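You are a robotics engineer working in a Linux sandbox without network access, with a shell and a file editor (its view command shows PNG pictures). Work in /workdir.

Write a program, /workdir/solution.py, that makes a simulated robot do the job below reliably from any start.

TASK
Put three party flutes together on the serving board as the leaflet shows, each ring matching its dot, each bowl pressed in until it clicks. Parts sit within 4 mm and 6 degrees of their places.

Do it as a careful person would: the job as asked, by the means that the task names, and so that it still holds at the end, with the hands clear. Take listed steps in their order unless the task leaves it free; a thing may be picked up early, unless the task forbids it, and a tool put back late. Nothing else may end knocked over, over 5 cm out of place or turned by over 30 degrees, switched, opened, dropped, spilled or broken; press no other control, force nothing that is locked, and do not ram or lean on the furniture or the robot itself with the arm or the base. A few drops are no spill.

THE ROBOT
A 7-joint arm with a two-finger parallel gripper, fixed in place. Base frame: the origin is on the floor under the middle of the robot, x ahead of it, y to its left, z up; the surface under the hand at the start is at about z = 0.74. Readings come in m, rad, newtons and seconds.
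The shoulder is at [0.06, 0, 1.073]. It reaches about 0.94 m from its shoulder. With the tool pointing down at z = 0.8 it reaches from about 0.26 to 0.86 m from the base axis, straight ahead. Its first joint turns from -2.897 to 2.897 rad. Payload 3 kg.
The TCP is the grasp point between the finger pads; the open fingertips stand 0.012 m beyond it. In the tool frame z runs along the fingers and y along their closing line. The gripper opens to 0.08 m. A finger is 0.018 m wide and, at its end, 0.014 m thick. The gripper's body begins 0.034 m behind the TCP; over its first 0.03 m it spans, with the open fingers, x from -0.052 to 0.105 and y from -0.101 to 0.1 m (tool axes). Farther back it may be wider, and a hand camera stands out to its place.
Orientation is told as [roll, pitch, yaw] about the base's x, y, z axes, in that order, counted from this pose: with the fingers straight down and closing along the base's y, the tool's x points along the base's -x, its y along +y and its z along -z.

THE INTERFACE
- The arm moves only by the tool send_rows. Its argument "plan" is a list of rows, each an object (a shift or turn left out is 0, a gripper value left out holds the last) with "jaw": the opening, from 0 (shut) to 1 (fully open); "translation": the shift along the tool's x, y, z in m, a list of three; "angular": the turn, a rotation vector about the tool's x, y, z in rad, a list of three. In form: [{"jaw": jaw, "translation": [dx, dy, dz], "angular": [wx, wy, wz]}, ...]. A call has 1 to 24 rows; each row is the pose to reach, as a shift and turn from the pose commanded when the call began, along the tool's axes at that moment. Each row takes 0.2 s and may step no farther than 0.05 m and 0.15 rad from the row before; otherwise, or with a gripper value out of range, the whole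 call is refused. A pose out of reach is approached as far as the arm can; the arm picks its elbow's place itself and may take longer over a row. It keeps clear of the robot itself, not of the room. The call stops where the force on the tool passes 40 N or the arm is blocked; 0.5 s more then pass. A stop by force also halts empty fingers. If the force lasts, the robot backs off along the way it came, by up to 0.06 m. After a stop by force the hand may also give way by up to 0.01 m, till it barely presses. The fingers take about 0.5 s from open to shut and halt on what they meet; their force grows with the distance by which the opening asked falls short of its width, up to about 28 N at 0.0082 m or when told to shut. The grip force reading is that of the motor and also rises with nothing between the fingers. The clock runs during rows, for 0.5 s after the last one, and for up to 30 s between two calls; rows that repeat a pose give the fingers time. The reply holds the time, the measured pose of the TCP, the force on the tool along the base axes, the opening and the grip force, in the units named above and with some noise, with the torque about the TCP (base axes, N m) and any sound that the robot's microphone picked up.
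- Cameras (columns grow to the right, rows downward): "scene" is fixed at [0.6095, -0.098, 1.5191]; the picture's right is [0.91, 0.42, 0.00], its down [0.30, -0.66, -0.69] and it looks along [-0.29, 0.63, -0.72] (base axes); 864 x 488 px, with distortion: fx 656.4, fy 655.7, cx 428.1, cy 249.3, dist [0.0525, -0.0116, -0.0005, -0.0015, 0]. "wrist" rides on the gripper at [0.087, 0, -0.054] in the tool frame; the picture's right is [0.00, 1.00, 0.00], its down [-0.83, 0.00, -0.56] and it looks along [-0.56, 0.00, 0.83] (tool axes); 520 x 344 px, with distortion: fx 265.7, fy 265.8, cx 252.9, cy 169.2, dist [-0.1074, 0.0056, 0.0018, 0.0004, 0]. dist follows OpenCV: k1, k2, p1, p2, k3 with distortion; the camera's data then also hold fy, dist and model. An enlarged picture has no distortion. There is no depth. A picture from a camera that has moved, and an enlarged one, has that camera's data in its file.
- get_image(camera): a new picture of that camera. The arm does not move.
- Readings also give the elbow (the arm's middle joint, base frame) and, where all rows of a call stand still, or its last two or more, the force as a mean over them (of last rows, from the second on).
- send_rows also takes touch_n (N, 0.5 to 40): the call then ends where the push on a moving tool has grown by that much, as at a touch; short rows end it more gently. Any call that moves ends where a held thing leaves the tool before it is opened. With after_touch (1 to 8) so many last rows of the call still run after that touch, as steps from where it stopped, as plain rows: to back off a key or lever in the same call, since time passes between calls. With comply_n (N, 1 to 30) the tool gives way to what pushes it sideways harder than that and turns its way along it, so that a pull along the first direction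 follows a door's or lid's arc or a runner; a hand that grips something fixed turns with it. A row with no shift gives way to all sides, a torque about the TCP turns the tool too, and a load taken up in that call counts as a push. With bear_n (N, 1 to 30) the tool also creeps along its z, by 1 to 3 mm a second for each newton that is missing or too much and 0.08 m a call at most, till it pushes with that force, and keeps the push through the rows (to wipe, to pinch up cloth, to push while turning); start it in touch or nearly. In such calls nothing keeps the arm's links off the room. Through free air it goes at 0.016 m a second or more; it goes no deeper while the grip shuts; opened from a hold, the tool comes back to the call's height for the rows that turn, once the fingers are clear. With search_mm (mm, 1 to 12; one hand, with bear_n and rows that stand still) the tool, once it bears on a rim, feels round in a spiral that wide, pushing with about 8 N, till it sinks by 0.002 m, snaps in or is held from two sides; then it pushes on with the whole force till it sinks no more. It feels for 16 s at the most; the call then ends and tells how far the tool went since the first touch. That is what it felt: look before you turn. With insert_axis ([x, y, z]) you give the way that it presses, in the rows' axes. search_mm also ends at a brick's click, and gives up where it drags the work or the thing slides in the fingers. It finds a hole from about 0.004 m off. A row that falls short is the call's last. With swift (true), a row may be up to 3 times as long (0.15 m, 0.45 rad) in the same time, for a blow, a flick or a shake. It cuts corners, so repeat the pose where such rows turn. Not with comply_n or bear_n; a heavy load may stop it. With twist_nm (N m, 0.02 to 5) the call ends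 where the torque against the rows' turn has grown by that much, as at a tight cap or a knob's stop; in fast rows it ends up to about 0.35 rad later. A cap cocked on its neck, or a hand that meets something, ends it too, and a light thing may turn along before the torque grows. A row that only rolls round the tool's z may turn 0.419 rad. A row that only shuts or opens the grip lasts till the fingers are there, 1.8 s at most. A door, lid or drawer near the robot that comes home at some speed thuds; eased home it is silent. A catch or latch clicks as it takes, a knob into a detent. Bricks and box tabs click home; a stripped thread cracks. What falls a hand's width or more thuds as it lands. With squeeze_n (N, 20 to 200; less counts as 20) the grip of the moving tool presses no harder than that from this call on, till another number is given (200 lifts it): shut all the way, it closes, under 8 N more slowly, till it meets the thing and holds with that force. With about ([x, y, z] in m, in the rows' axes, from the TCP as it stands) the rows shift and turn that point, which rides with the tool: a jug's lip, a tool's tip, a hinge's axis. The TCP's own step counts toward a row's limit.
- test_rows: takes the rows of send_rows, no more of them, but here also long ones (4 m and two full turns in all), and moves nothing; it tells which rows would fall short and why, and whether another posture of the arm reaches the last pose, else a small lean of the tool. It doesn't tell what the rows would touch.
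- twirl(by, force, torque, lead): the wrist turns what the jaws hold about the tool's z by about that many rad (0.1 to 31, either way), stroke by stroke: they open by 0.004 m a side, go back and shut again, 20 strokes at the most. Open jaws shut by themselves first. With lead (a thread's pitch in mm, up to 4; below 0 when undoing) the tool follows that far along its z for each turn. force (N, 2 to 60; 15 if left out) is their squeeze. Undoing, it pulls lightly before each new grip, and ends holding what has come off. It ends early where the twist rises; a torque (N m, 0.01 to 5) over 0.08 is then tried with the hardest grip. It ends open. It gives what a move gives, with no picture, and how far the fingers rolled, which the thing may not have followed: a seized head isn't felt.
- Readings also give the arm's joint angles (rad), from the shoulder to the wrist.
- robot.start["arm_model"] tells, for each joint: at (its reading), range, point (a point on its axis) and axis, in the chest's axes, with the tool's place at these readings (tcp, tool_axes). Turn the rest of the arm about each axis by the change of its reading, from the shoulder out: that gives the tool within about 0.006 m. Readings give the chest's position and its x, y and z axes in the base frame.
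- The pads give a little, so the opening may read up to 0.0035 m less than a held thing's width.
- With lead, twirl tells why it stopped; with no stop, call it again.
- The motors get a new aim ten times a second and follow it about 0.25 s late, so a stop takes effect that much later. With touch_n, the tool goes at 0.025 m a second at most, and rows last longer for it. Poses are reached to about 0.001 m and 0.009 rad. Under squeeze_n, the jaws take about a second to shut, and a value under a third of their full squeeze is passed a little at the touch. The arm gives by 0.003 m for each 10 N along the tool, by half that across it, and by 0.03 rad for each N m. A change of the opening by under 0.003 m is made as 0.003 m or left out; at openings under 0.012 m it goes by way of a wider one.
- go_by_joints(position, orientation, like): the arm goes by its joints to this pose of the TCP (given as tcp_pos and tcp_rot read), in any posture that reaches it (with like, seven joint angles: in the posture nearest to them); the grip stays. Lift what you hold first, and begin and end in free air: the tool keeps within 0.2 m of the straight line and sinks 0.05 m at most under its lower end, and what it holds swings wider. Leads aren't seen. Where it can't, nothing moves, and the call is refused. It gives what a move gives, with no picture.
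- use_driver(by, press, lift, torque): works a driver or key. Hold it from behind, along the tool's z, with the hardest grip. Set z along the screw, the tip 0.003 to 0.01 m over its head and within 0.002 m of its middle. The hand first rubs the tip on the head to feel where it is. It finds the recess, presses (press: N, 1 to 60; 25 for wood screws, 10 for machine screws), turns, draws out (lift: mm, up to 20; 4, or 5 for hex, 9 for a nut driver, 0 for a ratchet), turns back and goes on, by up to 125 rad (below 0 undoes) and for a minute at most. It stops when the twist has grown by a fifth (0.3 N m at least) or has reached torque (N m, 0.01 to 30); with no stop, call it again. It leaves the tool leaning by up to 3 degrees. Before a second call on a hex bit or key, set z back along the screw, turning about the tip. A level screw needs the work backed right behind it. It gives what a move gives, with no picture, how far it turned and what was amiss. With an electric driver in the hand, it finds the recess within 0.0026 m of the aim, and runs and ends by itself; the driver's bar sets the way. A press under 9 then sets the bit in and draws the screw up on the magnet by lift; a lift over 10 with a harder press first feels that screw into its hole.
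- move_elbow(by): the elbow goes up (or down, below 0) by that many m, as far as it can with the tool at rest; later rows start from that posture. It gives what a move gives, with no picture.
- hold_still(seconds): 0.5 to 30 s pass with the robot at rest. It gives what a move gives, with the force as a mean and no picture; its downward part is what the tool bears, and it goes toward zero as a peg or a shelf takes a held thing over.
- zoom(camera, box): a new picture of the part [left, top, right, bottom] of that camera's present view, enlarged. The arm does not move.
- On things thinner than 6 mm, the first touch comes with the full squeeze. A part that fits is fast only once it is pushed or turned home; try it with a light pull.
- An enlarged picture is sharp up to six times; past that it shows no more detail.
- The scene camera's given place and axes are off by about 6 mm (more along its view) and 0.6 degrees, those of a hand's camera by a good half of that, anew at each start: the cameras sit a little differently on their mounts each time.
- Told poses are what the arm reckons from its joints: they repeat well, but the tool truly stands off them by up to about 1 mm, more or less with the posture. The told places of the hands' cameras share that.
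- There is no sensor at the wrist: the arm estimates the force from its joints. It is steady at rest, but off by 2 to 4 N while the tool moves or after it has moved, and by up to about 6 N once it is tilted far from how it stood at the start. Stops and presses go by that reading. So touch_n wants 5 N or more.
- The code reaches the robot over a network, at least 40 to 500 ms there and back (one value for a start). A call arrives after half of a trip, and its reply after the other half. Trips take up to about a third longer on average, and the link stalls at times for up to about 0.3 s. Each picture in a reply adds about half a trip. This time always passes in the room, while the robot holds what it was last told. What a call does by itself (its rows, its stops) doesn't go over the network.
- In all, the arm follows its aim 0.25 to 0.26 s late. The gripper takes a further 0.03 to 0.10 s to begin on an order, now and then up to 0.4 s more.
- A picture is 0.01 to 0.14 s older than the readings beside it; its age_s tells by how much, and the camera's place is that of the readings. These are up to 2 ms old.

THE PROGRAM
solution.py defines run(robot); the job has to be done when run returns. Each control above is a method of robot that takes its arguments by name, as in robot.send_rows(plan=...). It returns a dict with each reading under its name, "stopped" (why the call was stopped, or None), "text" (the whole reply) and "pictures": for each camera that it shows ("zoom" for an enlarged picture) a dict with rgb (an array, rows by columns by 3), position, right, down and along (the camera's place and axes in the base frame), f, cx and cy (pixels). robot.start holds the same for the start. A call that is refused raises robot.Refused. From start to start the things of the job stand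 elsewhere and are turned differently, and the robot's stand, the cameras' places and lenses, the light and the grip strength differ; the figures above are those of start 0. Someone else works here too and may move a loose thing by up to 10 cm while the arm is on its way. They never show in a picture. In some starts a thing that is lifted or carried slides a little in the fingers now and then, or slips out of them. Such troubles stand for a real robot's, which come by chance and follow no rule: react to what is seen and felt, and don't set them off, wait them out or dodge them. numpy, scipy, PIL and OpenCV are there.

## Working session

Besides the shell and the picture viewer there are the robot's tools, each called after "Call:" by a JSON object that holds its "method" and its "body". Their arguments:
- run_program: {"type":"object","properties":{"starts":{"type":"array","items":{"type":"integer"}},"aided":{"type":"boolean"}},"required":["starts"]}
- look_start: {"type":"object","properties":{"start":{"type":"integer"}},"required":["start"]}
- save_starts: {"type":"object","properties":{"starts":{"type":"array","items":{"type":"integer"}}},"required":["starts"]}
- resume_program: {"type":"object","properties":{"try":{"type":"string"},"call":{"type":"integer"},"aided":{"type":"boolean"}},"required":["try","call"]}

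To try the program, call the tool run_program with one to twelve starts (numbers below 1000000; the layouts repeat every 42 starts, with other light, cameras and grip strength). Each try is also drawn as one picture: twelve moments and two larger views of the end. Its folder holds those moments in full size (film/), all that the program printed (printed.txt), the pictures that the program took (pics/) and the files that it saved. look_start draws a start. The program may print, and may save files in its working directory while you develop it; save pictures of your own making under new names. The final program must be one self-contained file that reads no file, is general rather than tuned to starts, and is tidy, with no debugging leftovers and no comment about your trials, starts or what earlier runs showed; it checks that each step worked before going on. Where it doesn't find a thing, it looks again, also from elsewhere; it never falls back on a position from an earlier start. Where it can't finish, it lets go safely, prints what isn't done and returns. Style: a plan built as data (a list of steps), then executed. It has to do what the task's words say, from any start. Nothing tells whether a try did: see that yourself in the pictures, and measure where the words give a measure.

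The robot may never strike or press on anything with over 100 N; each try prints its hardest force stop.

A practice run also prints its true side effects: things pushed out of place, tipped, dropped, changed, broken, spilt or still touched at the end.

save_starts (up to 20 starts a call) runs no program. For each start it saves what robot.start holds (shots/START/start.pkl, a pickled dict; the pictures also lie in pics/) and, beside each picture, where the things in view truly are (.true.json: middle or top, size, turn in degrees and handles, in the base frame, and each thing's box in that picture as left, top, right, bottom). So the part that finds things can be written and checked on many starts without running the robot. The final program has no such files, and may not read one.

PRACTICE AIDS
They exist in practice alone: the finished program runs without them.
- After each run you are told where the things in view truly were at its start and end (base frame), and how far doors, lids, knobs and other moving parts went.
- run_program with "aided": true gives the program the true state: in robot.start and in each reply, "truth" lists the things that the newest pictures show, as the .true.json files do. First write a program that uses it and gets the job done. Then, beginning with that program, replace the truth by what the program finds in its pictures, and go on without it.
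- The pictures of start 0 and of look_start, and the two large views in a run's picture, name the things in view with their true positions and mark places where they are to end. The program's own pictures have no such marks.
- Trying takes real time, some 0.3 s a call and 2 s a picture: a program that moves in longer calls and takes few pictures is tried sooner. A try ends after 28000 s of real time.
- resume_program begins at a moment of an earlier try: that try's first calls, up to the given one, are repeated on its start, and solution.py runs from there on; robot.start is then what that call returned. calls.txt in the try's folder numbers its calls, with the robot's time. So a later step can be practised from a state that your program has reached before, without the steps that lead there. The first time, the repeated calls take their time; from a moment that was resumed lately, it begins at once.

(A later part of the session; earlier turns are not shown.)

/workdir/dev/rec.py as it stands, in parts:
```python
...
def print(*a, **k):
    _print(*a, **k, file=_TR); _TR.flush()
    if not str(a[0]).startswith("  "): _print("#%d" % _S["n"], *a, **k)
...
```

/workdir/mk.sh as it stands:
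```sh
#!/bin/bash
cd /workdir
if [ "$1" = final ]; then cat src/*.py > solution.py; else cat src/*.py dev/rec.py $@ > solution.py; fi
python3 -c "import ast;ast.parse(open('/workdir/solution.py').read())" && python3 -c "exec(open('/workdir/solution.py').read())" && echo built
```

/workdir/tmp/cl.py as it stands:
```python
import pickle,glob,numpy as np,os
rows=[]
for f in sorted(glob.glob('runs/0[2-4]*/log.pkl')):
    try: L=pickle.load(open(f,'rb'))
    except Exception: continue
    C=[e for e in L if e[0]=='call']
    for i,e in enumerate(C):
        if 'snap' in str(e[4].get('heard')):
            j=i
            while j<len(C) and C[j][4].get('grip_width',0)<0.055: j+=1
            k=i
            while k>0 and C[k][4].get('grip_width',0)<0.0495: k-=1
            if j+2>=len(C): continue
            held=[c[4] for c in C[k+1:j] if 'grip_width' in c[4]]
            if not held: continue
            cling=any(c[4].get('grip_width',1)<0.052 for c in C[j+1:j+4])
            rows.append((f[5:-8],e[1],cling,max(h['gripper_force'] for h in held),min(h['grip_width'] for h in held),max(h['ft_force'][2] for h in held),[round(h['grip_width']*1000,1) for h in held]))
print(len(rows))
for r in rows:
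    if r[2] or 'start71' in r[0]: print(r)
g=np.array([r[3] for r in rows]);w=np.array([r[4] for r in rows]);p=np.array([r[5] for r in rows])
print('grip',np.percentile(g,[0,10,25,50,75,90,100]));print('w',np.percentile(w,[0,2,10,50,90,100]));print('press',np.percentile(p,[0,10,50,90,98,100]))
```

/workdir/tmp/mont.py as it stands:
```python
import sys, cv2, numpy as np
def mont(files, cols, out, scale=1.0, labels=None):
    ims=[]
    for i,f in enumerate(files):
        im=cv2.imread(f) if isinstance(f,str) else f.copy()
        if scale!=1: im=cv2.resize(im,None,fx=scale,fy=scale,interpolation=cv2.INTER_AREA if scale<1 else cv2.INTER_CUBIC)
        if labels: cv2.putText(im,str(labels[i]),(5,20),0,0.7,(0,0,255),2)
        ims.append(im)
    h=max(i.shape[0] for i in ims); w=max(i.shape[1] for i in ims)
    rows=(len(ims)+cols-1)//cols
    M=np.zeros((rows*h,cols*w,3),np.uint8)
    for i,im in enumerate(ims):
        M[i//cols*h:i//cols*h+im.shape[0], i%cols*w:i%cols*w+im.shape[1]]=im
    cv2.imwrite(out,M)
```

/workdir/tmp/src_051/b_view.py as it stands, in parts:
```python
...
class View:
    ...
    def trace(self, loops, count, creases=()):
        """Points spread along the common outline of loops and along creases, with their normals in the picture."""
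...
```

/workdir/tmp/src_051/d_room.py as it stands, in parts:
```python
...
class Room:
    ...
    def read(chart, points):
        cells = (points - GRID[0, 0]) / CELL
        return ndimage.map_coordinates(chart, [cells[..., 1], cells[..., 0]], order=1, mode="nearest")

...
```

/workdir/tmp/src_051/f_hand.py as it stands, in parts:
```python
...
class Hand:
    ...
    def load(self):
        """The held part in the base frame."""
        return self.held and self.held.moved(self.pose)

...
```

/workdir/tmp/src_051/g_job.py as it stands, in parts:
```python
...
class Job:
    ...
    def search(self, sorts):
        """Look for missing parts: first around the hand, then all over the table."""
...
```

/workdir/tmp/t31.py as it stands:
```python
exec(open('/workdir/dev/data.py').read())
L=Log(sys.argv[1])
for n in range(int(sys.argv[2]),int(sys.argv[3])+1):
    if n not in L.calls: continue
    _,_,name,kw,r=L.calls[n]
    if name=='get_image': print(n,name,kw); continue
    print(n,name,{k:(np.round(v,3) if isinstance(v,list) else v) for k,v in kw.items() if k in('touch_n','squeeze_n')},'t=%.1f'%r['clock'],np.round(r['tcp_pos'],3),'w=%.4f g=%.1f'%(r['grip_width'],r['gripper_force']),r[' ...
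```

View /workdir/runs/052_start204/pads.png

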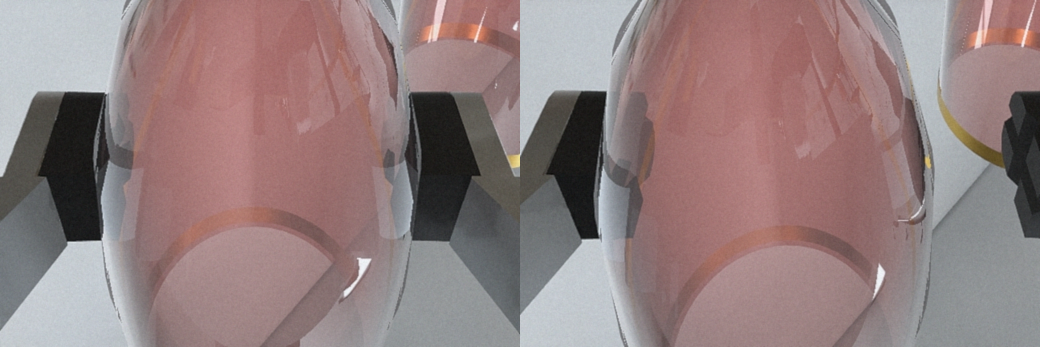

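```bash
cd /workdir && cat > tmp/cl2.py <<'E'
import pickle,glob,numpy as np,os,re
for run,n in [('024_start101',270),('024_start45',277),('024_start72',204),('027_start87',270),('027_start90',205),('027_start91',251),('027_start92',216),('027_start97',237),('033_start138',235),('033_start140',311),('039_start154',251),('039_start159',251),('039_start162',301),('040_start169',290),('040_start170',294),('040_start171',273)]:
    L=pickle.load(open(f'runs/{run}/log.pkl','rb'))
    C=[e for e in L if e[0]=='call' and n<=e[1]<n+20]
    V=[e for e in L if e[0]=='view' and e[1]<n and e[2]=='wrist']
    T=[l for l in open(f'runs/{run}/trace.txt') if 'check_grip' in l and int(re.search(r'#(\d+)',l).group(1))<n][-1]
    print(run,n,' '.join('%.0f'%(c[4]['grip_width']*1000) if c[2]!='get_image' else 'L' for c in C), T.split('pink')[-1].strip())
import itertools
z=[]
for f in glob.glob('runs/0[34]*/trace.txt'):
    for l in open(f):
        m=re.search(r'check_grip.*bowl/pink@\[(.*?)\]\^\[(.*?)\]',l)
        if m:
            b=np.array(m.group(1).split(),float);a=np.array(m.group(2).split(),float)
            if a[0]>0.95: z.append((-b@a, (b-(b@a)*a)[2]))
print(np.percentile(z,[2,10,25,50,75,90,98],axis=0).T.round(4))
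E
python3 tmp/cl2.py; ls -d runs/02[123]*; tail -n 30 runs/022*/printed.txt | cut -c1-200
```

```text
024_start101 270 44 44 60 L 44 60 L 60 L 60 80 80 L @[-0.0541 -0.      0.0018]^[ 1.  0. -0.]
024_start45 277 44 44 60 L 44 60 L 60 L 60 60 60 60 60 60 60 60 60 60 60 @[-0.055  -0.      0.0024]^[ 1.    -0.     0.002]
024_start72 204 43 43 59 L 43 59 L 43 59 L 59 L 59 80 80 80 L 80 80 80 @[-0.0554  0.      0.003 ]^[ 1.    -0.     0.003]
027_start87 270 44 44 60 L 44 60 L 44 60 L 44 60 60 L 60 60 60 60 60 60 @[-0.0551 -0.      0.0016]^[ 1.    -0.     0.001]
027_start90 205 44 44 60 L 44 60 L 60 L 60 80 80 80 L 80 L L 80 80 L @[-0.0552 -0.      0.003 ]^[ 1. -0. -0.]
027_start91 251 43 43 59 L 43 59 L 59 L 59 80 80 L 80 80 L L 80 80 L @[-0.055  -0.      0.0021]^[ 1.    -0.     0.006]
027_start92 216 43 43 59 L 43 59 L 59 L 59 80 80 80 80 L 80 L L 80 80 @[-0.0554 -0.      0.0023]^[1.    0.    0.003]
027_start97 237 44 44 60 L 44 60 L 60 L 60 80 80 L 80 80 L L 80 80 L @[-0.0544  0.      0.003 ]^[ 1. -0. -0.]
033_start138 235 43 43 59 L 43 59 L 59 L 59 80 80 80 L 80 80 L L 80 80 @[-0.0555 -0.      0.0018]^[1.    0.    0.001]
033_start140 311 43 43 59 L 43 59 L 59 L 59 80 80 80 80 L @[-0.055  0.     0.002]^[1. 0. 0.]
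039_start154 251 44 44 60 L 51 47 44 60 L 60 L 60 80 80 80 L 80 80 L L @[-0.0546  0.      0.002 ]^[ 1. -0.  0.]
039_start159 251 44 44 60 L 51 46 44 60 L 60 L 60 80 80 80 L 80 80 80 L @[-0.0536 -0.      0.0026]^[ 1.    -0.     0.001]
039_start162 301 44 44 60 L 51 46 44 60 L 60 L 60 80 80 80 L @[-0.0547  0.      0.0027]^[1. 0. 0.]
040_start169 290 43 43 58 L 50 47 43 58 L 51 47 43 58 L 58 L 58 80 80 L @[-0.0554  0.      0.0025]^[1.    0.    0.002]
040_start170 294 44 44 60 L 51 47 44 60 L 51 47 44 60 L 51 47 45 61 61 L @[-0.0542  0.      0.0025]^[1.    0.    0.001]
040_start171 273 44 44 60 L 51 47 44 60 L 51 47 44 60 L 51 47 44 60 60 L @[-0.0549  0.      0.0033]^[1.    0.    0.001]
[[0.0536 0.0543 0.0548 0.0553 0.0558 0.0566 0.0583]
 [0.0008 0.0016 0.0022 0.0028 0.0035 0.0042 0.0055]]
runs/021_start71
runs/022_start71
runs/023_start71
open [ 0.4875 -0.0639  0.8666] 0.061 [3.3 3.5 0.4] [('board', [0.487, -0.074, 0.749], 0), (' foot', [0.482, -0.065, 0.769], 1), (' bowl', [0.48, -0.065, 0.849], 1)]
shut [ 0.4868 -0.064   0.8668] 0.0437 [1.3 3.8 0.4] [('board', [0.487, -0.074, 0.749], 0), (' foot', [0.485, -0.064, 0.768], 1), (' bowl', [0.487, -0.064, 0.848], 1)]
open [ 0.4867 -0.064   0.8668] 0.0617 [1.4 3.8 0. ] [('board', [0.487, -0.074, 0.749], 0), (' foot', [0.485, -0.065, 0.768], 0), (' bowl', [0.485, -0.065, 0.848], 0)]
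half [ 0.4867 -0.064   0.8668] 0.0517 [1.3 3.7 0. ] [('board', [0.487, -0.074, 0.749], 0), (' foot', [0.485, -0.065, 0.768], 0), (' bowl', [0.485, -0.065, 0.848], 0)]
down [ 0.4874 -0.0656  0.864 ] 0.0517 [0.6 2.9 3.9] [('board', [0.487, -0.074, 0.749], 0), (' foot', [0.485, -0.065, 0.768], 0), (' bowl', [0.485, -0.065, 0.848], 0)]
open [ 0.4873 -0.0657  0.8637] 0.0617 [ 0.6  3.1 -0.7] [('board', [0.487, -0.074, 0.749], 0), (' foot', [0.485, -0.065, 0.768], 0), (' bowl', [0.485, -0.065, 0.848], 0)]
up [ 0.4872 -0.0654  0.8653] 0.0617 [ 0.8  3.4 -1.5] [('board', [0.487, -0.074, 0.749], 0), (' foot', [0.485, -0.065, 0.768], 0), (' bowl', [0.485, -0.065, 0.848], 0)]
```

```bash
cd /workdir && cat > solution.py <<'E'
import numpy as np, cv2
def run(robot):
    last = {}
    def look():
        rgb = np.asarray(robot.get_image(camera="wrist")["pictures"]["wrist"]["rgb"], float)
        m = (rgb[40:90, 170:335, 0] - rgb[40:90, 170:335, 1]) > 12
        return 170 + np.median(np.nonzero(m)[1])
    def move(t=(0, 0, 0), a=(0, 0, 0), n=1, jaw=None, **k):
        rows = [dict(translation=[x * i / n for x in t], angular=[x * i / n for x in a], **({} if jaw is None else {"jaw": jaw / 0.08})) for i in range(1, n + 1)]
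        last.update(robot.send_rows(plan=rows, **k))
    W = 0.058
    def plain(): move(jaw=W)
    def eased(): move(jaw=0.0475); move(jaw=W)
    def steps(): move(jaw=0.0475); move(jaw=0.0505); move(jaw=0.0535); move(jaw=W)
    def loaded(): move((0.004, 0, 0)); move(jaw=W); move((-0.004, 0, 0))
    def twist(): move(a=(0.1, 0, 0), jaw=W); move(a=(-0.1, 0, 0))
    def pitch(): move(a=(0, 0.05, 0), jaw=W); move(a=(0, -0.05, 0))
    x0 = look()
    res = {f.__name__: [] for f in (eased, plain, steps, loaded, twist, pitch)}
    for rnd in range(6):
        for f in (eased, plain, steps, loaded) + ((twist, pitch) if rnd > 1 else ()):
            f(); res[f.__name__].append(int(look() - x0))
            move(jaw=0.0505); move(jaw=0.046, squeeze_n=20); move(jaw=0, squeeze_n=100)
    print(res)
E
cp solution.py tmp/probe2.py
```

```text
(no output)
```

Call:
{"method": "resume_program", "body": {"try": "051_start204", "call": 246}}

```text
start 204: the program ran to its end; ended at 623 s after 205 calls; force stops 0; side effects: flute bowl1 is still touched; picture: runs/053_start204/film.png
truly, at the start (base frame, m): serving board middle [0.38, 0.58, 0.749], turned -44.0 degrees; flute foot middle [0.519, 0.662, 0.756], turned -98.0 degrees; red marker ring middle [0.321, 0.482, 0.745], turned -154.0 degrees; flute foot middle [0.097, 0.774, 0.756], turned -178.0 degrees; teal marker ring middle [0.346, 0.763, 0.745], turned 147.0 degrees; flute foot middle [0.245, 0.744, 0.756], turned -162.0 degrees; purple marker ring middle [0.477, 0.27, 0.745], turned 79.0 degrees; flute bowl middle [0.385, 0.424, 0.816], turned -37.0 degrees; flute bowl middle [0.634, 0.369, 0.816], turned -58.0 degrees; flute bowl middle [0.601, 0.459, 0.816], turned -34.0 degrees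; e-shaped letter middle [0.788, 0.259, 0.794], turned -45.0 degrees
truly, at the end (base frame, m): serving board middle [0.391, 0.574, 0.749], turned -44.0 degrees; flute foot middle [0.461, 0.521, 0.768], turned 29.0 degrees; red marker ring middle [0.333, 0.643, 0.765], turned -176.0 degrees; flute foot middle [0.396, 0.582, 0.769], turned 124.0 degrees; teal marker ring middle [0.397, 0.582, 0.766], turned 66.0 degrees; flute foot middle [0.333, 0.642, 0.768], turned -172.0 degrees; flute bowl middle [0.333, 0.642, 0.848], turned -105.0 degrees; flute bowl middle [0.393, 0.581, 0.849], turned -135.0 degrees; flute bowl middle [0.601, 0.459, 0.816], turned -34.0 degrees; flute leaflet middle [0.683, 0.759, 0.873], turned -54.0 degrees
{'eased': [-31, -29, -29, -31, -31, -12], 'plain': [-30, -30, -28, -31, -31, -10], 'steps': [-28, -29, -30, -33, -31, -11], 'loaded': [-30, -29, -31, -32, -31, -17], 'twist': [-32, -31, -31, -20], 'pitch': [-31, -31, -30, -19]}
```

```bash
cd /workdir && cat > tmp/probe3.py <<'E'
import numpy as np, cv2
def run(robot):
    last = dict(robot.start)
    def look():
        rgb = np.asarray(robot.get_image(camera="wrist")["pictures"]["wrist"]["rgb"], float)
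        m = (rgb[40:90, 170:335, 0] - rgb[40:90, 170:335, 1]) > 12
        return int(170 + np.median(np.nonzero(m)[1]) - 255)
    def move(t=(0, 0, 0), a=(0, 0, 0), n=1, jaw=None, **k):
        rows = [dict(translation=[x * i / n for x in t], angular=[x * i / n for x in a], **({} if jaw is None else {"jaw": jaw / 0.08})) for i in range(1, n + 1)]
        last.update(robot.send_rows(plan=rows, **k))
    def show(tag): print(tag, last["tcp_pos"], last["ft_force"], last["torque"], last["grip_width"], look(), last["stopped"] or "")
    def load(f):
        z0, k = last["tcp_pos"][2], 0
        while last["ft_force"][2] < f and last["tcp_pos"][2] > z0 - 0.005 and k < 14:
            move((0.0015, 0, 0)); k += 1
        show("load%d" % k)
        return k * 0.0015
E
cp tmp/probe3.py solution.py; cat >> solution.py <<'E'
    move(jaw=0.051); show("ajar")
    d = load(25)
    move(jaw=0.056); show("open")
    move(jaw=0.062); show("open")
    move((-d, 0, 0)); show("up")
E
```

```text
(no output)
```

Call:
{"method": "resume_program", "body": {"try": "051_start204", "call": 246}}

```text
start 204: the program ran to its end; ended at 410 s after 17 calls; force stops 0; side effects: flute bowl1 is still touched; picture: runs/054_start204/film.png
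truly, at the start (base frame, m): serving board middle [0.38, 0.58, 0.749], turned -44.0 degrees; flute foot middle [0.519, 0.662, 0.756], turned -98.0 degrees; red marker ring middle [0.321, 0.482, 0.745], turned -154.0 degrees; flute foot middle [0.097, 0.774, 0.756], turned -178.0 degrees; teal marker ring middle [0.346, 0.763, 0.745], turned 147.0 degrees; flute foot middle [0.245, 0.744, 0.756], turned -162.0 degrees; purple marker ring middle [0.477, 0.27, 0.745], turned 79.0 degrees; flute bowl middle [0.385, 0.424, 0.816], turned -37.0 degrees; flute bowl middle [0.634, 0.369, 0.816], turned -58.0 degrees; flute bowl middle [0.601, 0.459, 0.816], turned -34.0 degrees; e-shaped letter middle [0.788, 0.259, 0.794], turned -45.0 degrees
truly, at the end (base frame, m): serving board middle [0.386, 0.577, 0.749], turned -44.0 degrees; flute foot middle [0.456, 0.523, 0.768], turned 29.0 degrees; red marker ring middle [0.329, 0.646, 0.765], turned -177.0 degrees; flute foot middle [0.394, 0.583, 0.768], turned 137.0 degrees; teal marker ring middle [0.394, 0.582, 0.766], turned 81.0 degrees; flute foot middle [0.329, 0.645, 0.768], turned -171.0 degrees; flute bowl middle [0.329, 0.645, 0.848], turned -105.0 degrees; flute bowl middle [0.395, 0.582, 0.848], turned -122.0 degrees; flute bowl middle [0.601, 0.459, 0.816], turned -34.0 degrees; flute leaflet middle [0.683, 0.759, 0.873], turned -54.0 degrees
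ajar [0.388, 0.5855, 0.8705] [-0.4, 1.4, 2.4] [0.04, 0.34, -0.5] 0.0511 -14 
load8 [0.3895, 0.5874, 0.8698] [-2.7, -2.3, 26.3] [-0.62, 0.38, -0.44] 0.0511 -9 
open [0.3884, 0.5884, 0.8704] [0.0, -0.6, 1.7] [-0.14, 0.52, -0.23] 0.0559 -22 
open [0.3881, 0.5884, 0.8706] [-1.1, 0.6, 0.8] [-0.07, 0.55, -0.29] 0.0614 -36 
up [0.3876, 0.586, 0.8705] [-1.7, 3.0, 2.9] [0.07, 0.6, -0.32] 0.0614 -36
```

```bash
cd /workdir && cp tmp/probe3.py solution.py; cat >> solution.py <<'E'
    move(jaw=0.051); show("ajar")
    d = load(15)
    for s in (1, 1, -1, -1, -1, -1, 1, 1):
        move(a=(0.1 * s, 0, 0), about=[0, 0, 0.003]); show("twist%d" % s)
    move((-d, 0, 0)); show("up")
    move(jaw=0.058); show("open")
    move(jaw=0.051); show("ajar")
    for s in (-1, -1, 1, 1, 1, 1, -1, -1):
        move((0, 0, 0.004 * s)); show("z%d" % s)
    move(jaw=0.058); show("open")
E
```

```text
(no output)
```

Call:
{"method": "resume_program", "body": {"try": "051_start204", "call": 246}}

```text
start 204: the program ran to its end; ended at 429 s after 48 calls; force stops 0; side effects: flute bowl1 is still touched; picture: runs/055_start204/film.png
truly, at the start (base frame, m): serving board middle [0.38, 0.58, 0.749], turned -44.0 degrees; flute foot middle [0.519, 0.662, 0.756], turned -98.0 degrees; red marker ring middle [0.321, 0.482, 0.745], turned -154.0 degrees; flute foot middle [0.097, 0.774, 0.756], turned -178.0 degrees; teal marker ring middle [0.346, 0.763, 0.745], turned 147.0 degrees; flute foot middle [0.245, 0.744, 0.756], turned -162.0 degrees; purple marker ring middle [0.477, 0.27, 0.745], turned 79.0 degrees; flute bowl middle [0.385, 0.424, 0.816], turned -37.0 degrees; flute bowl middle [0.634, 0.369, 0.816], turned -58.0 degrees; flute bowl middle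 [0.601, 0.459, 0.816], turned -34.0 degrees; e-shaped letter middle [0.788, 0.259, 0.794], turned -45.0 degrees
truly, at the end (base frame, m): serving board middle [0.383, 0.572, 0.749], turned -45.0 degrees; flute foot middle [0.452, 0.517, 0.768], turned 28.0 degrees; red marker ring middle [0.327, 0.642, 0.765], turned -178.0 degrees; flute foot middle [0.391, 0.579, 0.769], turned 138.0 degrees; teal marker ring middle [0.392, 0.579, 0.766], turned 78.0 degrees; flute foot middle [0.328, 0.642, 0.768], turned -173.0 degrees; flute bowl middle [0.328, 0.642, 0.848], turned -106.0 degrees; flute bowl middle [0.393, 0.579, 0.848], turned -121.0 degrees; flute bowl middle [0.601, 0.459, 0.816], turned -34.0 degrees; flute leaflet middle [0.683, 0.759, 0.873], turned -54.0 degrees
ajar [0.388, 0.5855, 0.8705] [-0.4, 1.4, 2.4] [0.04, 0.34, -0.5] 0.0511 -14 
load5 [0.3887, 0.5861, 0.8699] [-1.5, -0.1, 16.8] [-0.37, 0.4, -0.42] 0.0511 -12 
twist1 [0.3893, 0.5871, 0.8697] [1.8, 2.1, 18.2] [-0.33, 0.14, -0.06] 0.0514 -11 
twist1 [0.3895, 0.5869, 0.8697] [1.9, -1.0, 18.6] [-0.62, 0.19, -0.21] 0.0514 -10 
twist-1 [0.3893, 0.5856, 0.8696] [-1.4, -0.3, 18.7] [-0.43, 0.26, -0.65] 0.0511 -8 
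twist-1 [0.3894, 0.5851, 0.8696] [0.6, -0.9, 18.7] [-0.43, 0.14, -0.53] 0.0511 -8 
twist-1 [0.3898, 0.5856, 0.8695] [-3.0, -2.9, 20.4] [-0.64, 0.29, -0.68] 0.0511 -7 
twist-1 [0.3901, 0.5854, 0.8695] [-2.0, -2.7, 18.9] [-0.41, 0.08, -0.58] 0.0511 -6 
twist1 [0.3899, 0.5868, 0.8695] [-0.1, 1.6, 17.5] [-0.22, 0.01, -0.25] 0.0511 -5 
twist1 [0.3898, 0.5862, 0.8695] [1.0, 1.8, 16.8] [-0.21, 0.04, -0.29] 0.0514 -5 
up [0.3893, 0.5852, 0.8703] [2.2, 1.0, 1.1] [0.18, 0.14, -0.31] 0.0514 -5 
open [0.3882, 0.5854, 0.8703] [1.7, 2.1, 3.0] [0.2, 0.33, -0.15] 0.0585 -23 
ajar [0.3891, 0.5856, 0.8699] [2.8, 1.8, 2.0] [0.11, 0.15, -0.26] 0.0514 -5 
z-1 [0.3889, 0.583, 0.8704] [2.6, 5.6, 1.4] [0.4, 0.12, -0.36] 0.0514 -6 
z-1 [0.3886, 0.5786, 0.8704] [0.4, 3.1, 3.0] [0.12, 0.4, -0.31] 0.0511 -5 
z1 [0.3884, 0.5806, 0.8703] [2.2, 0.4, 2.6] [-0.02, 0.09, -0.21] 0.0514 -5 
z1 [0.3897, 0.5836, 0.8699] [0.2, -2.7, 5.0] [-0.31, 0.1, -0.47] 0.0511 -5 
z1 [0.3894, 0.5858, 0.87] [0.6, -5.6, 4.4] [-0.58, 0.06, -0.55] 0.0514 -5 
z1 [0.3899, 0.5883, 0.8699] [0.2, -8.8, 6.8] [-0.95, 0.06, -0.52] 0.0511 -3 
z-1 [0.3899, 0.5863, 0.8701] [0.6, -4.2, 4.9] [-0.48, 0.05, -0.41] 0.0511 -3 
z-1 [0.3889, 0.5839, 0.8701] [1.6, -0.3, 3.7] [-0.38, 0.02, -0.32] 0.0514 -2 
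open [0.3883, 0.5843, 0.8699] [0.2, -0.1, 4.1] [-0.21, 0.22, -0.21] 0.0581 -19
```

```bash
cd /workdir && cp tmp/probe3.py solution.py; cat >> solution.py <<'E'
    show("held")
    for _ in range(3):
        move(jaw=0.06); show("open")
        move(jaw=0); show("shut")
    move(jaw=0.08)
    move((0, 0, -0.04), n=2)
    z = robot.zoom(camera="wrist", box=[330, 230, 410, 310])["pictures"]["zoom"]["rgb"]
    cv2.imwrite("pad.png", (255 * (np.asarray(z) / 255) ** 0.5).astype(np.uint8)[..., ::-1])
E
```

```text
(no output)
```

Call:
{"method": "resume_program", "body": {"try": "051_start204", "call": 227}}

```text
start 204: the program ran to its end; ended at 381 s after 16 calls; force stops 0; side effects: none; picture: runs/056_start204/film.png
truly, at the start (base frame, m): serving board middle [0.38, 0.58, 0.749], turned -44.0 degrees; flute foot middle [0.519, 0.662, 0.756], turned -98.0 degrees; red marker ring middle [0.321, 0.482, 0.745], turned -154.0 degrees; flute foot middle [0.097, 0.774, 0.756], turned -178.0 degrees; teal marker ring middle [0.346, 0.763, 0.745], turned 147.0 degrees; flute foot middle [0.245, 0.744, 0.756], turned -162.0 degrees; purple marker ring middle [0.477, 0.27, 0.745], turned 79.0 degrees; flute bowl middle [0.385, 0.424, 0.816], turned -37.0 degrees; flute bowl middle [0.634, 0.369, 0.816], turned -58.0 degrees; flute bowl middle [0.601, 0.459, 0.816], turned -34.0 degrees; e-shaped letter middle [0.788, 0.259, 0.794], turned -45.0 degrees
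truly, at the end (base frame, m): serving board middle [0.38, 0.58, 0.749], turned -44.0 degrees; flute foot middle [0.451, 0.527, 0.768], turned 29.0 degrees; red marker ring middle [0.324, 0.648, 0.765], turned -177.0 degrees; flute foot middle [0.388, 0.587, 0.768], turned 122.0 degrees; teal marker ring middle [0.388, 0.588, 0.765], turned 65.0 degrees; flute foot middle [0.324, 0.647, 0.768], turned -171.0 degrees; purple marker ring middle [0.451, 0.527, 0.765], turned 71.0 degrees; flute bowl middle [0.324, 0.647, 0.848], turned -105.0 degrees; flute bowl middle [0.634, 0.369, 0.816], turned -59.0 degrees; flute bowl middle [0.601, 0.459, 0.816], turned -34.0 degrees; e-shaped letter middle [0.788, 0.259, 0.794], turned -45.0 degrees; s-shaped letter middle [0.842, 0.205, 0.794], turned 135.0 degrees; r-shaped letter middle [0.895, 0.151, 0.795], turned -45.0 degrees; t-shaped letter middle [0.949, 0.097, 0.795], turned -45.0 degrees; flute leaflet middle [0.683, 0.759, 0.873], turned -54.0 degrees; marble bar middle [0.911, 0.005, 0.754], turned -45.0 degrees
held [0.6338, 0.3672, 0.795] [1.8, 0.0, -0.2] [-0.18, 0.22, -0.27] 0.0425 0 
open [0.6338, 0.3672, 0.7951] [1.8, 0.0, -0.3] [-0.17, 0.22, -0.27] 0.0596 -1 
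shut [0.6338, 0.3672, 0.795] [1.7, 0.0, -0.2] [-0.18, 0.22, -0.28] 0.0425 -1 
open [0.6338, 0.3672, 0.795] [1.7, -0.1, -0.3] [-0.17, 0.22, -0.28] 0.0607 -1 
shut [0.6338, 0.3672, 0.795] [1.8, 0.0, -0.3] [-0.17, 0.21, -0.27] 0.0425 -1 
open [0.6338, 0.3672, 0.795] [1.8, -0.1, -0.2] [-0.18, 0.22, -0.28] 0.0607 -1 
shut [0.6338, 0.3672, 0.795] [1.8, 0.1, -0.1] [-0.19, 0.22, -0.28] 0.0425 -1
```

```bash
cd /workdir && sed -i 's/^    if r\[2\] or .start71. in r\[0\]: print(r)/    if r[6][-1]-min(r[6])>0.6: print(r[:6], r[6][:8], r[6][-1])/' tmp/cl.py && python3 tmp/cl.py; cp tmp/probe3.py solution.py; cat >> solution.py <<'E'
    d = load(20)
    for s in (1, -1, -1, 1):
        move(a=(0.25 * s, 0, 0), n=2, about=[0, 0, 0.003]); show("twist%d" % s)
    move((-d, 0, 0)); show("up")
    move(jaw=0.056); show("open")
    move(jaw=0); show("shut")
    for s in (1, -1, -1, 1):
        move(a=(0, 0.12 * s, 0), n=2, about=[0, 0, 0.003]); show("pitch%d" % s)
    move(jaw=0.056); show("open")
    move(jaw=0); show("shut")
E
```

```text
367
('020_start71', 261, False, 34.5, 0.0431, 34.5) [43.1, 43.1, 44.9, 45.2, 45.2, 45.2, 45.2, 45.2] 45.4
('031_start125', 262, False, 38.5, 0.0425, 26.3) [44.8, 45.1, 45.1, 45.1, 45.1, 45.1, 45.1, 42.5] 44.8
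grip [22.   25.62 29.1  32.8  36.9  41.04 44.1 ]
w [0.0414 0.0422 0.0427 0.0433 0.0441 0.0445]
press [ 9.2  13.9  18.3  22.84 26.14 34.5 ]
```

Call:
{"method": "resume_program", "body": {"try": "051_start204", "call": 246}}

```text
start 204: the program ran to its end; ended at 421 s after 33 calls; force stops 0; side effects: flute bowl1 is still touched; picture: runs/057_start204/film.png
truly, at the start (base frame, m): serving board middle [0.38, 0.58, 0.749], turned -44.0 degrees; flute foot middle [0.519, 0.662, 0.756], turned -98.0 degrees; red marker ring middle [0.321, 0.482, 0.745], turned -154.0 degrees; flute foot middle [0.097, 0.774, 0.756], turned -178.0 degrees; teal marker ring middle [0.346, 0.763, 0.745], turned 147.0 degrees; flute foot middle [0.245, 0.744, 0.756], turned -162.0 degrees; purple marker ring middle [0.477, 0.27, 0.745], turned 79.0 degrees; flute bowl middle [0.385, 0.424, 0.816], turned -37.0 degrees; flute bowl middle [0.634, 0.369, 0.816], turned -58.0 degrees; flute bowl middle [0.601, 0.459, 0.816], turned -34.0 degrees; e-shaped letter middle [0.788, 0.259, 0.794], turned -45.0 degrees
truly, at the end (base frame, m): serving board middle [0.381, 0.578, 0.749], turned -44.0 degrees; flute foot middle [0.452, 0.524, 0.768], turned 29.0 degrees; red marker ring middle [0.325, 0.647, 0.765], turned -177.0 degrees; flute foot middle [0.388, 0.584, 0.768], turned 131.0 degrees; teal marker ring middle [0.387, 0.584, 0.765], turned 71.0 degrees; flute foot middle [0.326, 0.646, 0.768], turned -172.0 degrees; flute bowl middle [0.326, 0.646, 0.848], turned -105.0 degrees; flute bowl middle [0.388, 0.583, 0.848], turned -128.0 degrees; flute bowl middle [0.601, 0.459, 0.816], turned -34.0 degrees; flute leaflet middle [0.683,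 0.759, 0.873], turned -54.0 degrees
load6 [0.3886, 0.5867, 0.8697] [-0.3, 0.2, 20.4] [-0.38, 0.37, -0.27] 0.0448 2 
twist1 [0.3886, 0.5873, 0.8699] [-0.4, 0.9, 21.2] [-0.27, 0.44, -0.35] 0.0448 2 
twist-1 [0.3883, 0.5864, 0.8698] [-1.5, -2.5, 20.6] [-0.44, 0.47, -0.46] 0.0448 2 
twist-1 [0.389, 0.5864, 0.8699] [-4.7, -1.9, 20.7] [-0.37, 0.56, -0.6] 0.0448 2 
twist1 [0.3889, 0.5875, 0.8698] [-0.7, -0.8, 19.1] [-0.22, 0.42, -0.25] 0.0448 2 
up [0.3884, 0.5856, 0.8703] [1.5, 2.6, 2.7] [0.11, 0.34, -0.31] 0.0448 2 
open [0.3871, 0.5856, 0.8707] [-1.6, 2.0, 3.7] [0.09, 0.62, -0.35] 0.0555 -21 
shut [0.389, 0.5852, 0.8703] [2.0, 2.3, 2.4] [0.04, 0.13, -0.27] 0.0451 4 
pitch1 [0.3888, 0.5867, 0.872] [1.6, 3.8, 3.3] [0.65, 0.17, -0.39] 0.0451 3 
pitch-1 [0.3894, 0.5817, 0.8703] [-1.5, -6.4, 8.0] [-0.83, 0.51, -0.41] 0.0451 4 
pitch-1 [0.3906, 0.5811, 0.872] [-0.3, -7.4, 13.0] [-1.97, 0.39, -0.4] 0.0451 4 
pitch1 [0.389, 0.5851, 0.8702] [2.8, 1.2, 2.6] [-0.04, 0.03, -0.36] 0.0455 3 
open [0.3875, 0.5855, 0.8704] [-1.3, 1.1, 3.9] [0.11, 0.35, -0.38] 0.0559 -21 
shut [0.3888, 0.5854, 0.8701] [1.9, 0.4, 4.2] [-0.09, 0.17, -0.27] 0.0455 5
```

View /workdir/runs/056_start204/pad.png

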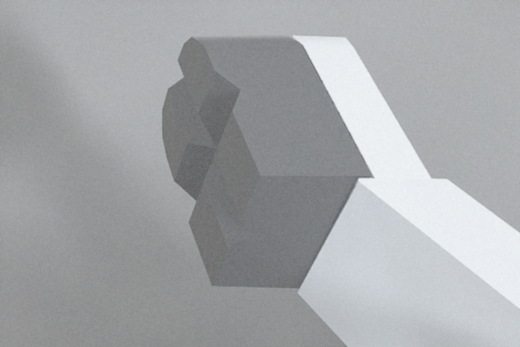

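```bash
cd /workdir && cp tmp/probe3.py solution.py; cat >> solution.py <<'E'
    def rock(axis, amp):
        rows = [dict(angular=[amp * s * x for x in axis]) for s in (1, 1, 0, -1, -1, 0) * 3]
        last.update(robot.send_rows(plan=rows, about=[0, 0, 0.003]))
    move(jaw=0.053); out = [look()]
    robot.hold_still(seconds=10); out.append(look())
    print("still", out)
    for rnd in range(6):
        out = []
        for axis, amp in (((1, 0, 0), 0.12), ((0, 1, 0), 0.04), ((0, 0, 1), 0.04)):
            move((0.004, 0, 0)); rock(axis, amp); move((-0.004, 0, 0)); out.append((look(), last["stopped"]))
        move(jaw=0.058); out.append(look())
        move(jaw=0.053); out.append(look())
        print(out, last["ft_force"])
    move(jaw=0); show("shut")
    move(jaw=0.058); show("open")
E
```

```text
(no output)
```

Call:
{"method": "resume_program", "body": {"try": "051_start204", "call": 246}}

```text
start 204: the program ran to its end; ended at 550 s after 104 calls; force stops 0; side effects: flute bowl1 is still touched; picture: runs/058_start204/film.png
truly, at the start (base frame, m): serving board middle [0.38, 0.58, 0.749], turned -44.0 degrees; flute foot middle [0.519, 0.662, 0.756], turned -98.0 degrees; red marker ring middle [0.321, 0.482, 0.745], turned -154.0 degrees; flute foot middle [0.097, 0.774, 0.756], turned -178.0 degrees; teal marker ring middle [0.346, 0.763, 0.745], turned 147.0 degrees; flute foot middle [0.245, 0.744, 0.756], turned -162.0 degrees; purple marker ring middle [0.477, 0.27, 0.745], turned 79.0 degrees; flute bowl middle [0.385, 0.424, 0.816], turned -37.0 degrees; flute bowl middle [0.634, 0.369, 0.816], turned -58.0 degrees; flute bowl middle [0.601, 0.459, 0.816], turned -34.0 degrees; e-shaped letter middle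 [0.788, 0.259, 0.794], turned -45.0 degrees
truly, at the end (base frame, m): serving board middle [0.383, 0.576, 0.749], turned -44.0 degrees; flute foot middle [0.454, 0.522, 0.768], turned 29.0 degrees; red marker ring middle [0.325, 0.645, 0.765], turned -177.0 degrees; flute foot middle [0.391, 0.583, 0.769], turned 134.0 degrees; teal marker ring middle [0.392, 0.582, 0.766], turned 75.0 degrees; flute foot middle [0.326, 0.644, 0.768], turned -171.0 degrees; flute bowl middle [0.326, 0.644, 0.848], turned -105.0 degrees; flute bowl middle [0.393, 0.582, 0.849], turned -125.0 degrees; flute bowl middle [0.601, 0.459, 0.816], turned -34.0 degrees; flute leaflet middle [0.683, 0.759, 0.873], turned -54.0 degrees
still [-19, -17]
[(-14, None), (-13, None), (-12, None), -24, -11] [1.3, 2.3, 3.9]
[(-10, None), (-10, None), (-9, None), -22, -9] [2.3, -0.1, 4.5]
[(-9, None), (-9, None), (-8, None), -21, -8] [0.5, 0.6, 2.1]
[(-8, None), (-7, None), (-8, None), -20, -8] [2.6, 0.9, 0.7]
[(-7, None), (-7, None), (-7, None), -19, -7] [2.0, -0.5, -0.5]
[(-7, None), (-7, None), (-7, None), -19, -7] [1.5, -0.5, 0.3]
shut [0.3888, 0.5852, 0.8696] [1.6, -0.2, 0.7] [-0.26, 0.15, -0.31] 0.0459 11 
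open [0.3883, 0.5853, 0.8696] [-0.6, -0.3, 0.0] [-0.18, 0.4, -0.34] 0.0577 -18
```

```bash
cd /workdir && ./mk.sh final; python3 tmp/t31.py 020_start71 240 250 | cut -c1-150; grep check_grip runs/020_start71/trace.txt | grep bowl | cut -c1-140 | head -3; echo; python3 tmp/t31.py 031_start125 234 256 | cut -c1-150; grep -E "check_grip.*bowl|left the" runs/031_start125/trace.txt | cut -c1-140 | head -6; python3 - <<'E'
import re,glob
exec(open('/workdir/dev/data.py').read().split('class Log')[0]) if False else None
print(open('/workdir/dev/data.py').read())
E
```

```text
built
240 send_rows {'touch_n': 14} t=364.9 [ 0.677 -0.336  0.795] w=0.0799 g=0.1 [1.1, 4.3, 1.2] None None 
241 send_rows {} t=366.7 [ 0.677 -0.336  0.795] w=0.0431 g=32.7 [1.1, 4.3, 1.2] None None 
242 send_rows {} t=368.2 [ 0.677 -0.337  0.825] w=0.0431 g=32.8 [2.6, 5.3, 2.3] None None 
243 send_rows {} t=373.7 [ 0.556 -0.202  0.89 ] w=0.0449 g=34.2 [0.0, 4.5, 1.3] None None 
244 send_rows {} t=379.2 [ 0.487 -0.154  0.896] w=0.0452 g=33.9 [1.1, 1.7, 1.1] None None 
245 send_rows {} t=380.8 [ 0.487 -0.067  0.898] w=0.0452 g=34.4 [0.0, 0.2, -0.1] None None 
246 get_image {'camera': 'scene'}
247 send_rows {} t=382.0 [ 0.487 -0.067  0.898] w=0.0452 g=34.3 [0.4, 0.7, -0.1] None None 
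248 send_rows {'touch_n': 14} t=382.8 [ 0.487 -0.067  0.898] w=0.0452 g=34.2 [0.3, 0.7, -0.1] None None 
249 get_image {'camera': 'wrist'}
250 send_rows {'touch_n': 14} t=385.3 [ 0.488 -0.064  0.882] w=0.0452 g=34.1 [-0.1, 0.9, 0.9] None None 
   #218-219 t=329 cpu=0.9 check_grip() -> None bowl/pink@[-0.055  -0.      0.0011]^[1.    0.    0.001]
   #248-249 t=383 cpu=1.0 check_grip() -> None bowl/pink@[-0.0583  0.      0.0009]^[ 1.    -0.     0.002]
   #812-813 t=1359 cpu=0.9 check_grip() -> None bowl/pink@[-0.0537 -0.      0.0056]^[ 1.    -0.    -0.002]

234 send_rows {} t=372.7 [ 0.295 -0.466  1.001] w=0.0799 g=0.1 [0.5, -2.0, -3.3] None None 
235 get_image {'camera': 'scene'}
236 get_image {'camera': 'wrist'}
237 send_rows {} t=376.1 [ 0.296 -0.465  0.871] w=0.0799 g=0.0 [0.2, -2.3, -1.2] None None 
238 send_rows {'touch_n': 14} t=378.9 [ 0.296 -0.466  0.819] w=0.0799 g=0.1 [0.2, -2.2, -2.3] None None 
239 get_image {'camera': 'wrist'}
240 send_rows {'touch_n': 14} t=383.1 [ 0.346 -0.441  0.796] w=0.0799 g=0.1 [-1.5, -3.2, -2.8] None None 
241 send_rows {'touch_n': 14} t=384.1 [ 0.347 -0.443  0.795] w=0.0799 g=0.0 [0.9, -1.1, -2.9] None None 
242 send_rows {'touch_n': 14} t=385.1 [ 0.347 -0.443  0.794] w=0.0799 g=0.0 [1.5, -1.0, -2.2] None None 
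243 send_rows {'squeeze_n': 100} t=387.1 [ 0.347 -0.443  0.794] w=0.0448 g=37.7 [1.5, -0.9, -2.1] None None 
244 send_rows {} t=390.7 [ 0.347 -0.442  0.914] w=0.0451 g=38.5 [-1.4, -1.1, -1.5] None None 
245 send_rows {} t=396.5 [ 0.19  -0.431  0.918] w=0.0451 g=38.3 [-0.3, 0.6, 0.0] None None 
246 send_rows {} t=402.1 [ 0.49  -0.388  0.991] w=0.0451 g=38.0 [0.9, -0.6, 2.1] None None 
247 send_rows {} t=404.9 [ 0.568 -0.255  0.965] w=0.0451 g=38.3 [2.7, -0.6, 1.0] None None 
248 get_image {'camera': 'scene'}
249 send_rows {} t=406.8 [ 0.567 -0.255  0.92 ] w=0.0451 g=38.1 [1.2, -0.5, -0.1] None None 
250 send_rows {'touch_n': 14} t=408.5 [ 0.567 -0.255  0.898] w=0.0451 g=38.1 [2.7, 1.4, -0.7] None None 
251 get_image {'camera': 'wrist'}
252 send_rows {'touch_n': 14} t=411.2 [ 0.57  -0.257  0.886] w=0.0425 g=37.1 [2.1, 1.5, -0.3] None None 
253 send_rows {'touch_n': 14} t=412.1 [ 0.569 -0.256  0.885] w=0.0425 g=36.7 [3.1, 0.2, -0.3] None None 
254 send_rows {'touch_n': 14} t=413.1 [ 0.569 -0.256  0.887] w=0.0429 g=37.2 [3.3, 0.0, 0.7] None None 
255 send_rows {'touch_n': 14} t=414.1 [ 0.568 -0.257  0.886] w=0.0444 g=37.8 [3.5, 0.3, 1.8] None None 
256 send_rows {'touch_n': 7} t=416.4 [ 0.57  -0.257  0.87 ] w=0.0448 g=38.2 [1.5, -0.8, 1.8] stopped in row 6: the force on the tool changed by as muc
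      #37 stop=stopped in row 9: the held thing left the tool; the commanded pose is now the measured one heard=None F=[0.9, 0.8, -2.3]
put the foot at the red dot: the foot left the fingers
   #250-251 t=408 cpu=0.9 check_grip() -> None bowl/pink@[-0.0548  0.      0.0007]^[1.    0.    0.005]
   #300-301 t=480 cpu=0.9 check_grip() -> None bowl/pink@[-0.0538  0.      0.0011]^[ 1.    -0.     0.003]
   #334-335 t=535 cpu=0.9 check_grip() -> None bowl/pink@[-0.0549  0.      0.0019]^[1. 0. 0.]
# cases with truth from aided runs
exec(open('/workdir/dev/dbg.py').read())
NAME={'bowl':'flute bowl','foot':'flute foot','ring':'marker ring'}
def true_near(L,n,kind,place,lim=0.1):
    for m in (n,n+1,n-1,n+2):
        if m not in L.calls: continue
        c=[x for x in (L.calls[m][4].get('truth') or []) if NAME[kind] in x['name']]
        if c:
            x=min(c,key=lambda x:np.linalg.norm(np.array(x['centre'])-place))
            if np.linalg.norm(np.array(x['centre'])-place)<lim: return np.array(x['centre']),x['tilt']
def picks(L):
    """(pre-grasp view, post-grasp view)"""
    ks=[k for k in sorted(L.views) if k in L.calls]; out=[]
    for a,b in zip(ks,ks[1:]):
        sa,sb=L.views[a][4]['room'],L.views[b][4]['room']
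        if sa and not sa['held'] and sb['held'] and L.views[a][2]=='wrist': out.append((a,b))
    return out
def inhand(L):
    return [k for k in sorted(L.views) if k in L.calls and L.views[k][2]=='wrist' and L.views[k][4]['room']['held'] and L.calls[k][2]=='get_image']
RUNS15=['015_start%d'%s for s in (33,27,19,30,3,11)]+['016_start%d'%s for s in (3,7,9,27,30)]
def circ(t,h,r,n=90):
    a=square_to(t.axis); an=full_circle(n)
    return t.at(h)+r*(np.outer(np.cos(an),a)+np.outer(np.sin(an),np.cross(t.axis,a)))
def bgr(v,g=1.0): return (np.clip(v.rgb*g,0,1)[...,::-1]*255).astype(np.uint8).copy()
```

```bash
cd /workdir && cat dev/dbg.py | head -40; cat > tmp/cl3.py <<'E'
import pickle,numpy as np,cv2
for run,n in [('024_start101',270),('024_start45',277),('024_start72',204),('027_start87',270),('027_start90',205),('027_start91',251),('027_start92',216),('027_start97',237),('033_start138',235),('033_start140',311),('039_start154',251),('039_start159',251),('039_start162',301),('040_start169',290),('040_start170',294),('040_start171',273)]:
    L=pickle.load(open(f'runs/{run}/log.pkl','rb'))
    V=[e for e in L if e[0]=='view' and e[2]=='wrist']
    V=[e for e in V if e[1]<n][-1:]+[e for e in V if n<e[1]<n+19 and e[4]['opening']<0.07]
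    out=[]
    for e in V:
        rgb=cv2.imdecode(e[3]['rgb'],1).astype(float)
        m=(rgb[40:90,170:335,0]-rgb[40:90,170:335,1])>14
        out.append(int(170+np.median(np.nonzero(m)[1])) if m.any() else -1)
    print(run,out)
E
python3 tmp/cl3.py
```

```text
import sys,pickle,json,glob,time,os
sys.path.insert(0,'/workdir/tmp')
from mont import mont
exec(compile(''.join(open(f).read() for f in sorted(glob.glob('/workdir/src/*.py'))),'sol','exec'))
np.set_printoptions(precision=4,suppress=True,linewidth=200)
def pose_of(r): return Pose(np.array(r['tcp_pos']),Rotation.from_euler('xyz',r['tcp_rot']).as_matrix()@FINGERS_DOWN)
def mkview(P,mount,pose,w):
    v=View(P,mount); v.hide([pose.out(list(itertools.product(*b))) for b in hand_boxes(w)],[]); return v
def draw(v,things,up=1):
    im=(np.clip(v.rgb,0,1)[...,::-1]*255).astype(np.uint8); im[v.hidden>0]//=2
    im=cv2.resize(im,None,fx=up,fy=up,interpolation=cv2.INTER_CUBIC)
    for t in things:
        for p in v.rim(t,300)[0]: cv2.circle(im,tuple(np.round((p+.5)*up-.5).clip(-9999,9999).astype(int).tolist()),0,(255,0,0),-1)
        for p in v.edges(t,0.003)[0]: cv2.circle(im,tuple(np.round((p+.5)*up-.5).astype(int).tolist()),0 if up<2 else 1,(0,255,0),-1)
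    return im
class Log:
    def __init__(s,run):
        s.dir=sorted(glob.glob(f'/workdir/runs/{run}'))[-1]; s.L=pickle.load(open(s.dir+'/log.pkl','rb'))
        class R: start=s.L[0][1]
        s.R=R; s.views={e[1]:e for e in s.L if e[0]=='view'}; s.calls={e[1]:e for e in s.L if e[0]=='call'}
    def hand(s,n):
        _,_,cam,P,st=s.views[n]; h=Hand(s.R); h.pose=h.aim=Pose(*st['pose']); h.joints=st['joints']; h.opening=st['opening']; h.mounts=st['mounts']
        if st['room'] and st['room']['held']: h.held=Thing(*st['room']['held'])
        return h
    def view(s,n):
        _,_,cam,P,st=s.views[n]; P=dict(P,rgb=cv2.imdecode(P['rgb'],1)); return s.hand(n).view_of(P,cam)
    def room(s,n):
        st=s.views[n][4]['room']; r=Room(s.view(min(k for k in s.views if s.views[k][2]=='scene')))
        r.loose=[Thing(*t) for t in st['loose']]; r.seated=st['seated']; r.table=st['table']; r.centre=st['centre']
        r.board=st['board'] and Board(Pose(*st['board'][:2]),st['board'][2]); r.bare=np.unpackbits(st['bare'])[:r.bare.size].reshape(r.bare.shape)>0
        r.measure_room(); return r
    def truth(s,n): return s.views[n][4]['truth']
def mapim(room):
    im=np.zeros((*room.bare.shape,3),np.uint8); im[room.to_clutter>0]=(90,60,60); im[room.bare]=150
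    for x in room.loose: cv2.circle(im,tuple(((x.base[:2]+1.3)/CELL).round().astype(int).tolist()),2,{'foot':(0,200,255),'ring':(255,0,0),'bowl':(0,0,255)}[x.kind],-1)
    if room.board: paint(im,hull((room.board.corners()[:,:2]+1.3)/CELL),(255,255,255))
    return cv2.resize(im[::-1][:220,70:],None,fx=2,fy=2,interpolation=cv2.INTER_NEAREST)
024_start101 [277, 261, 266, 278]
024_start45 [275, 286, 278, 265]
024_start72 [251, 234, 234, 243, 247]
027_start87 [253, 269, 269, 269, 257]
027_start90 [246, 234, 243, 248]
027_start91 [249, 234, 244, 246]
027_start92 [268, 254, 264, 256]
027_start97 [241, 251, 242, 257]
033_start138 [275, 260, 270, 261]
033_start140 [258, 269, 257, 254]
039_start154 [250, 270, 269, 253]
039_start159 [245, 230, 242, 257]
039_start162 [274, 277, 269, 294]
040_start169 [250, 260, 262, 251, 250]
040_start170 [263, 281, 281, 281]
040_start171 [242, 254, 255, 256]
```

```bash
cd /workdir && cp tmp/probe3.py solution.py; cat >> solution.py <<'E'
    x0, out = look(), []
    for k in range(45):
        move(jaw=last["grip_width"] + 0.016); out.append(look() - x0)
        if abs(out[-1]) < 16: break
        if k % 3 == 2:
            move((0, 0, -0.012), n=2); move((0, 0, 0.012), n=2); out.append(("b", look() - x0))
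        move(jaw=0.051); move(jaw=0.0465, squeeze_n=20); move(jaw=0, squeeze_n=100)
        if k % 3 == 2: out.append(last["grip_width"])
    print(x0, out)
    move(jaw=last["grip_width"] + 0.006); print("wider", look() - x0)
    move((-0.01, 0, -0.06), n=4)
E
cp solution.py tmp/probe4.py
```

```text
(no output)
```

Call:
{"method": "resume_program", "body": {"try": "051_start204", "call": 246}}

```text
start 204: the program ran to its end; ended at 479 s after 83 calls; force stops 0; side effects: none; picture: runs/059_start204/film.png
truly, at the start (base frame, m): serving board middle [0.38, 0.58, 0.749], turned -44.0 degrees; flute foot middle [0.519, 0.662, 0.756], turned -98.0 degrees; red marker ring middle [0.321, 0.482, 0.745], turned -154.0 degrees; flute foot middle [0.097, 0.774, 0.756], turned -178.0 degrees; teal marker ring middle [0.346, 0.763, 0.745], turned 147.0 degrees; flute foot middle [0.245, 0.744, 0.756], turned -162.0 degrees; purple marker ring middle [0.477, 0.27, 0.745], turned 79.0 degrees; flute bowl middle [0.385, 0.424, 0.816], turned -37.0 degrees; flute bowl middle [0.634, 0.369, 0.816], turned -58.0 degrees; flute bowl middle [0.601, 0.459, 0.816], turned -34.0 degrees; e-shaped letter middle [0.788, 0.259, 0.794], turned -45.0 degrees
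truly, at the end (base frame, m): serving board middle [0.383, 0.573, 0.749], turned -46.0 degrees; flute foot middle [0.452, 0.516, 0.768], turned 26.0 degrees; red marker ring middle [0.331, 0.644, 0.765], turned -179.0 degrees; flute foot middle [0.392, 0.58, 0.768], turned 138.0 degrees; teal marker ring middle [0.391, 0.579, 0.765], turned 108.0 degrees; flute foot middle [0.331, 0.644, 0.768], turned -174.0 degrees; purple marker ring middle [0.453, 0.516, 0.765], turned 69.0 degrees; flute bowl middle [0.331, 0.644, 0.848], turned -108.0 degrees; flute bowl middle [0.392, 0.58, 0.848], turned -121.0 degrees; flute bowl middle [0.601, 0.459, 0.816], turned -34.0 degrees; flute leaflet middle [0.683, 0.759, 0.873], turned -54.0 degrees
0 [-36, -39, -38, ('b', -38), 0.0462, -35, -35, -35, ('b', -35), 0.0462, -30, -31, -31, ('b', -32), 0.0466, -30, -28, -26, ('b', -27), 0.0462, -27, -14]
wider -14
```

Call:
{"method": "resume_program", "body": {"try": "040_start170", "call": 295}}

```text
start 170: the program ran to its end; ended at 468 s after 24 calls; force stops 0; side effects: none; picture: runs/060_start170/film.png
truly, at the start (base frame, m): 
truly, at the end (base frame, m): serving board middle [0.337, 0.406, 0.749], turned 68.0 degrees; flute foot middle [0.359, 0.492, 0.768], turned 121.0 degrees; red marker ring middle [0.295, 0.327, 0.765], turned 145.0 degrees; flute foot middle [0.328, 0.411, 0.768], turned -112.0 degrees; teal marker ring middle [0.327, 0.41, 0.765], turned 86.0 degrees; flute foot middle [0.295, 0.327, 0.768], turned 36.0 degrees; purple marker ring middle [0.359, 0.491, 0.765], turned -15.0 degrees; flute bowl middle [0.359, 0.492, 0.848], turned -44.0 degrees; flute bowl middle [0.328, 0.411, 0.848], turned -105.0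 degrees; flute bowl middle [0.295, 0.327, 0.848], turned -133.0 degrees
8 [18, 18, 17, ('b', 5), 0.0446, 6]
wider 6
```

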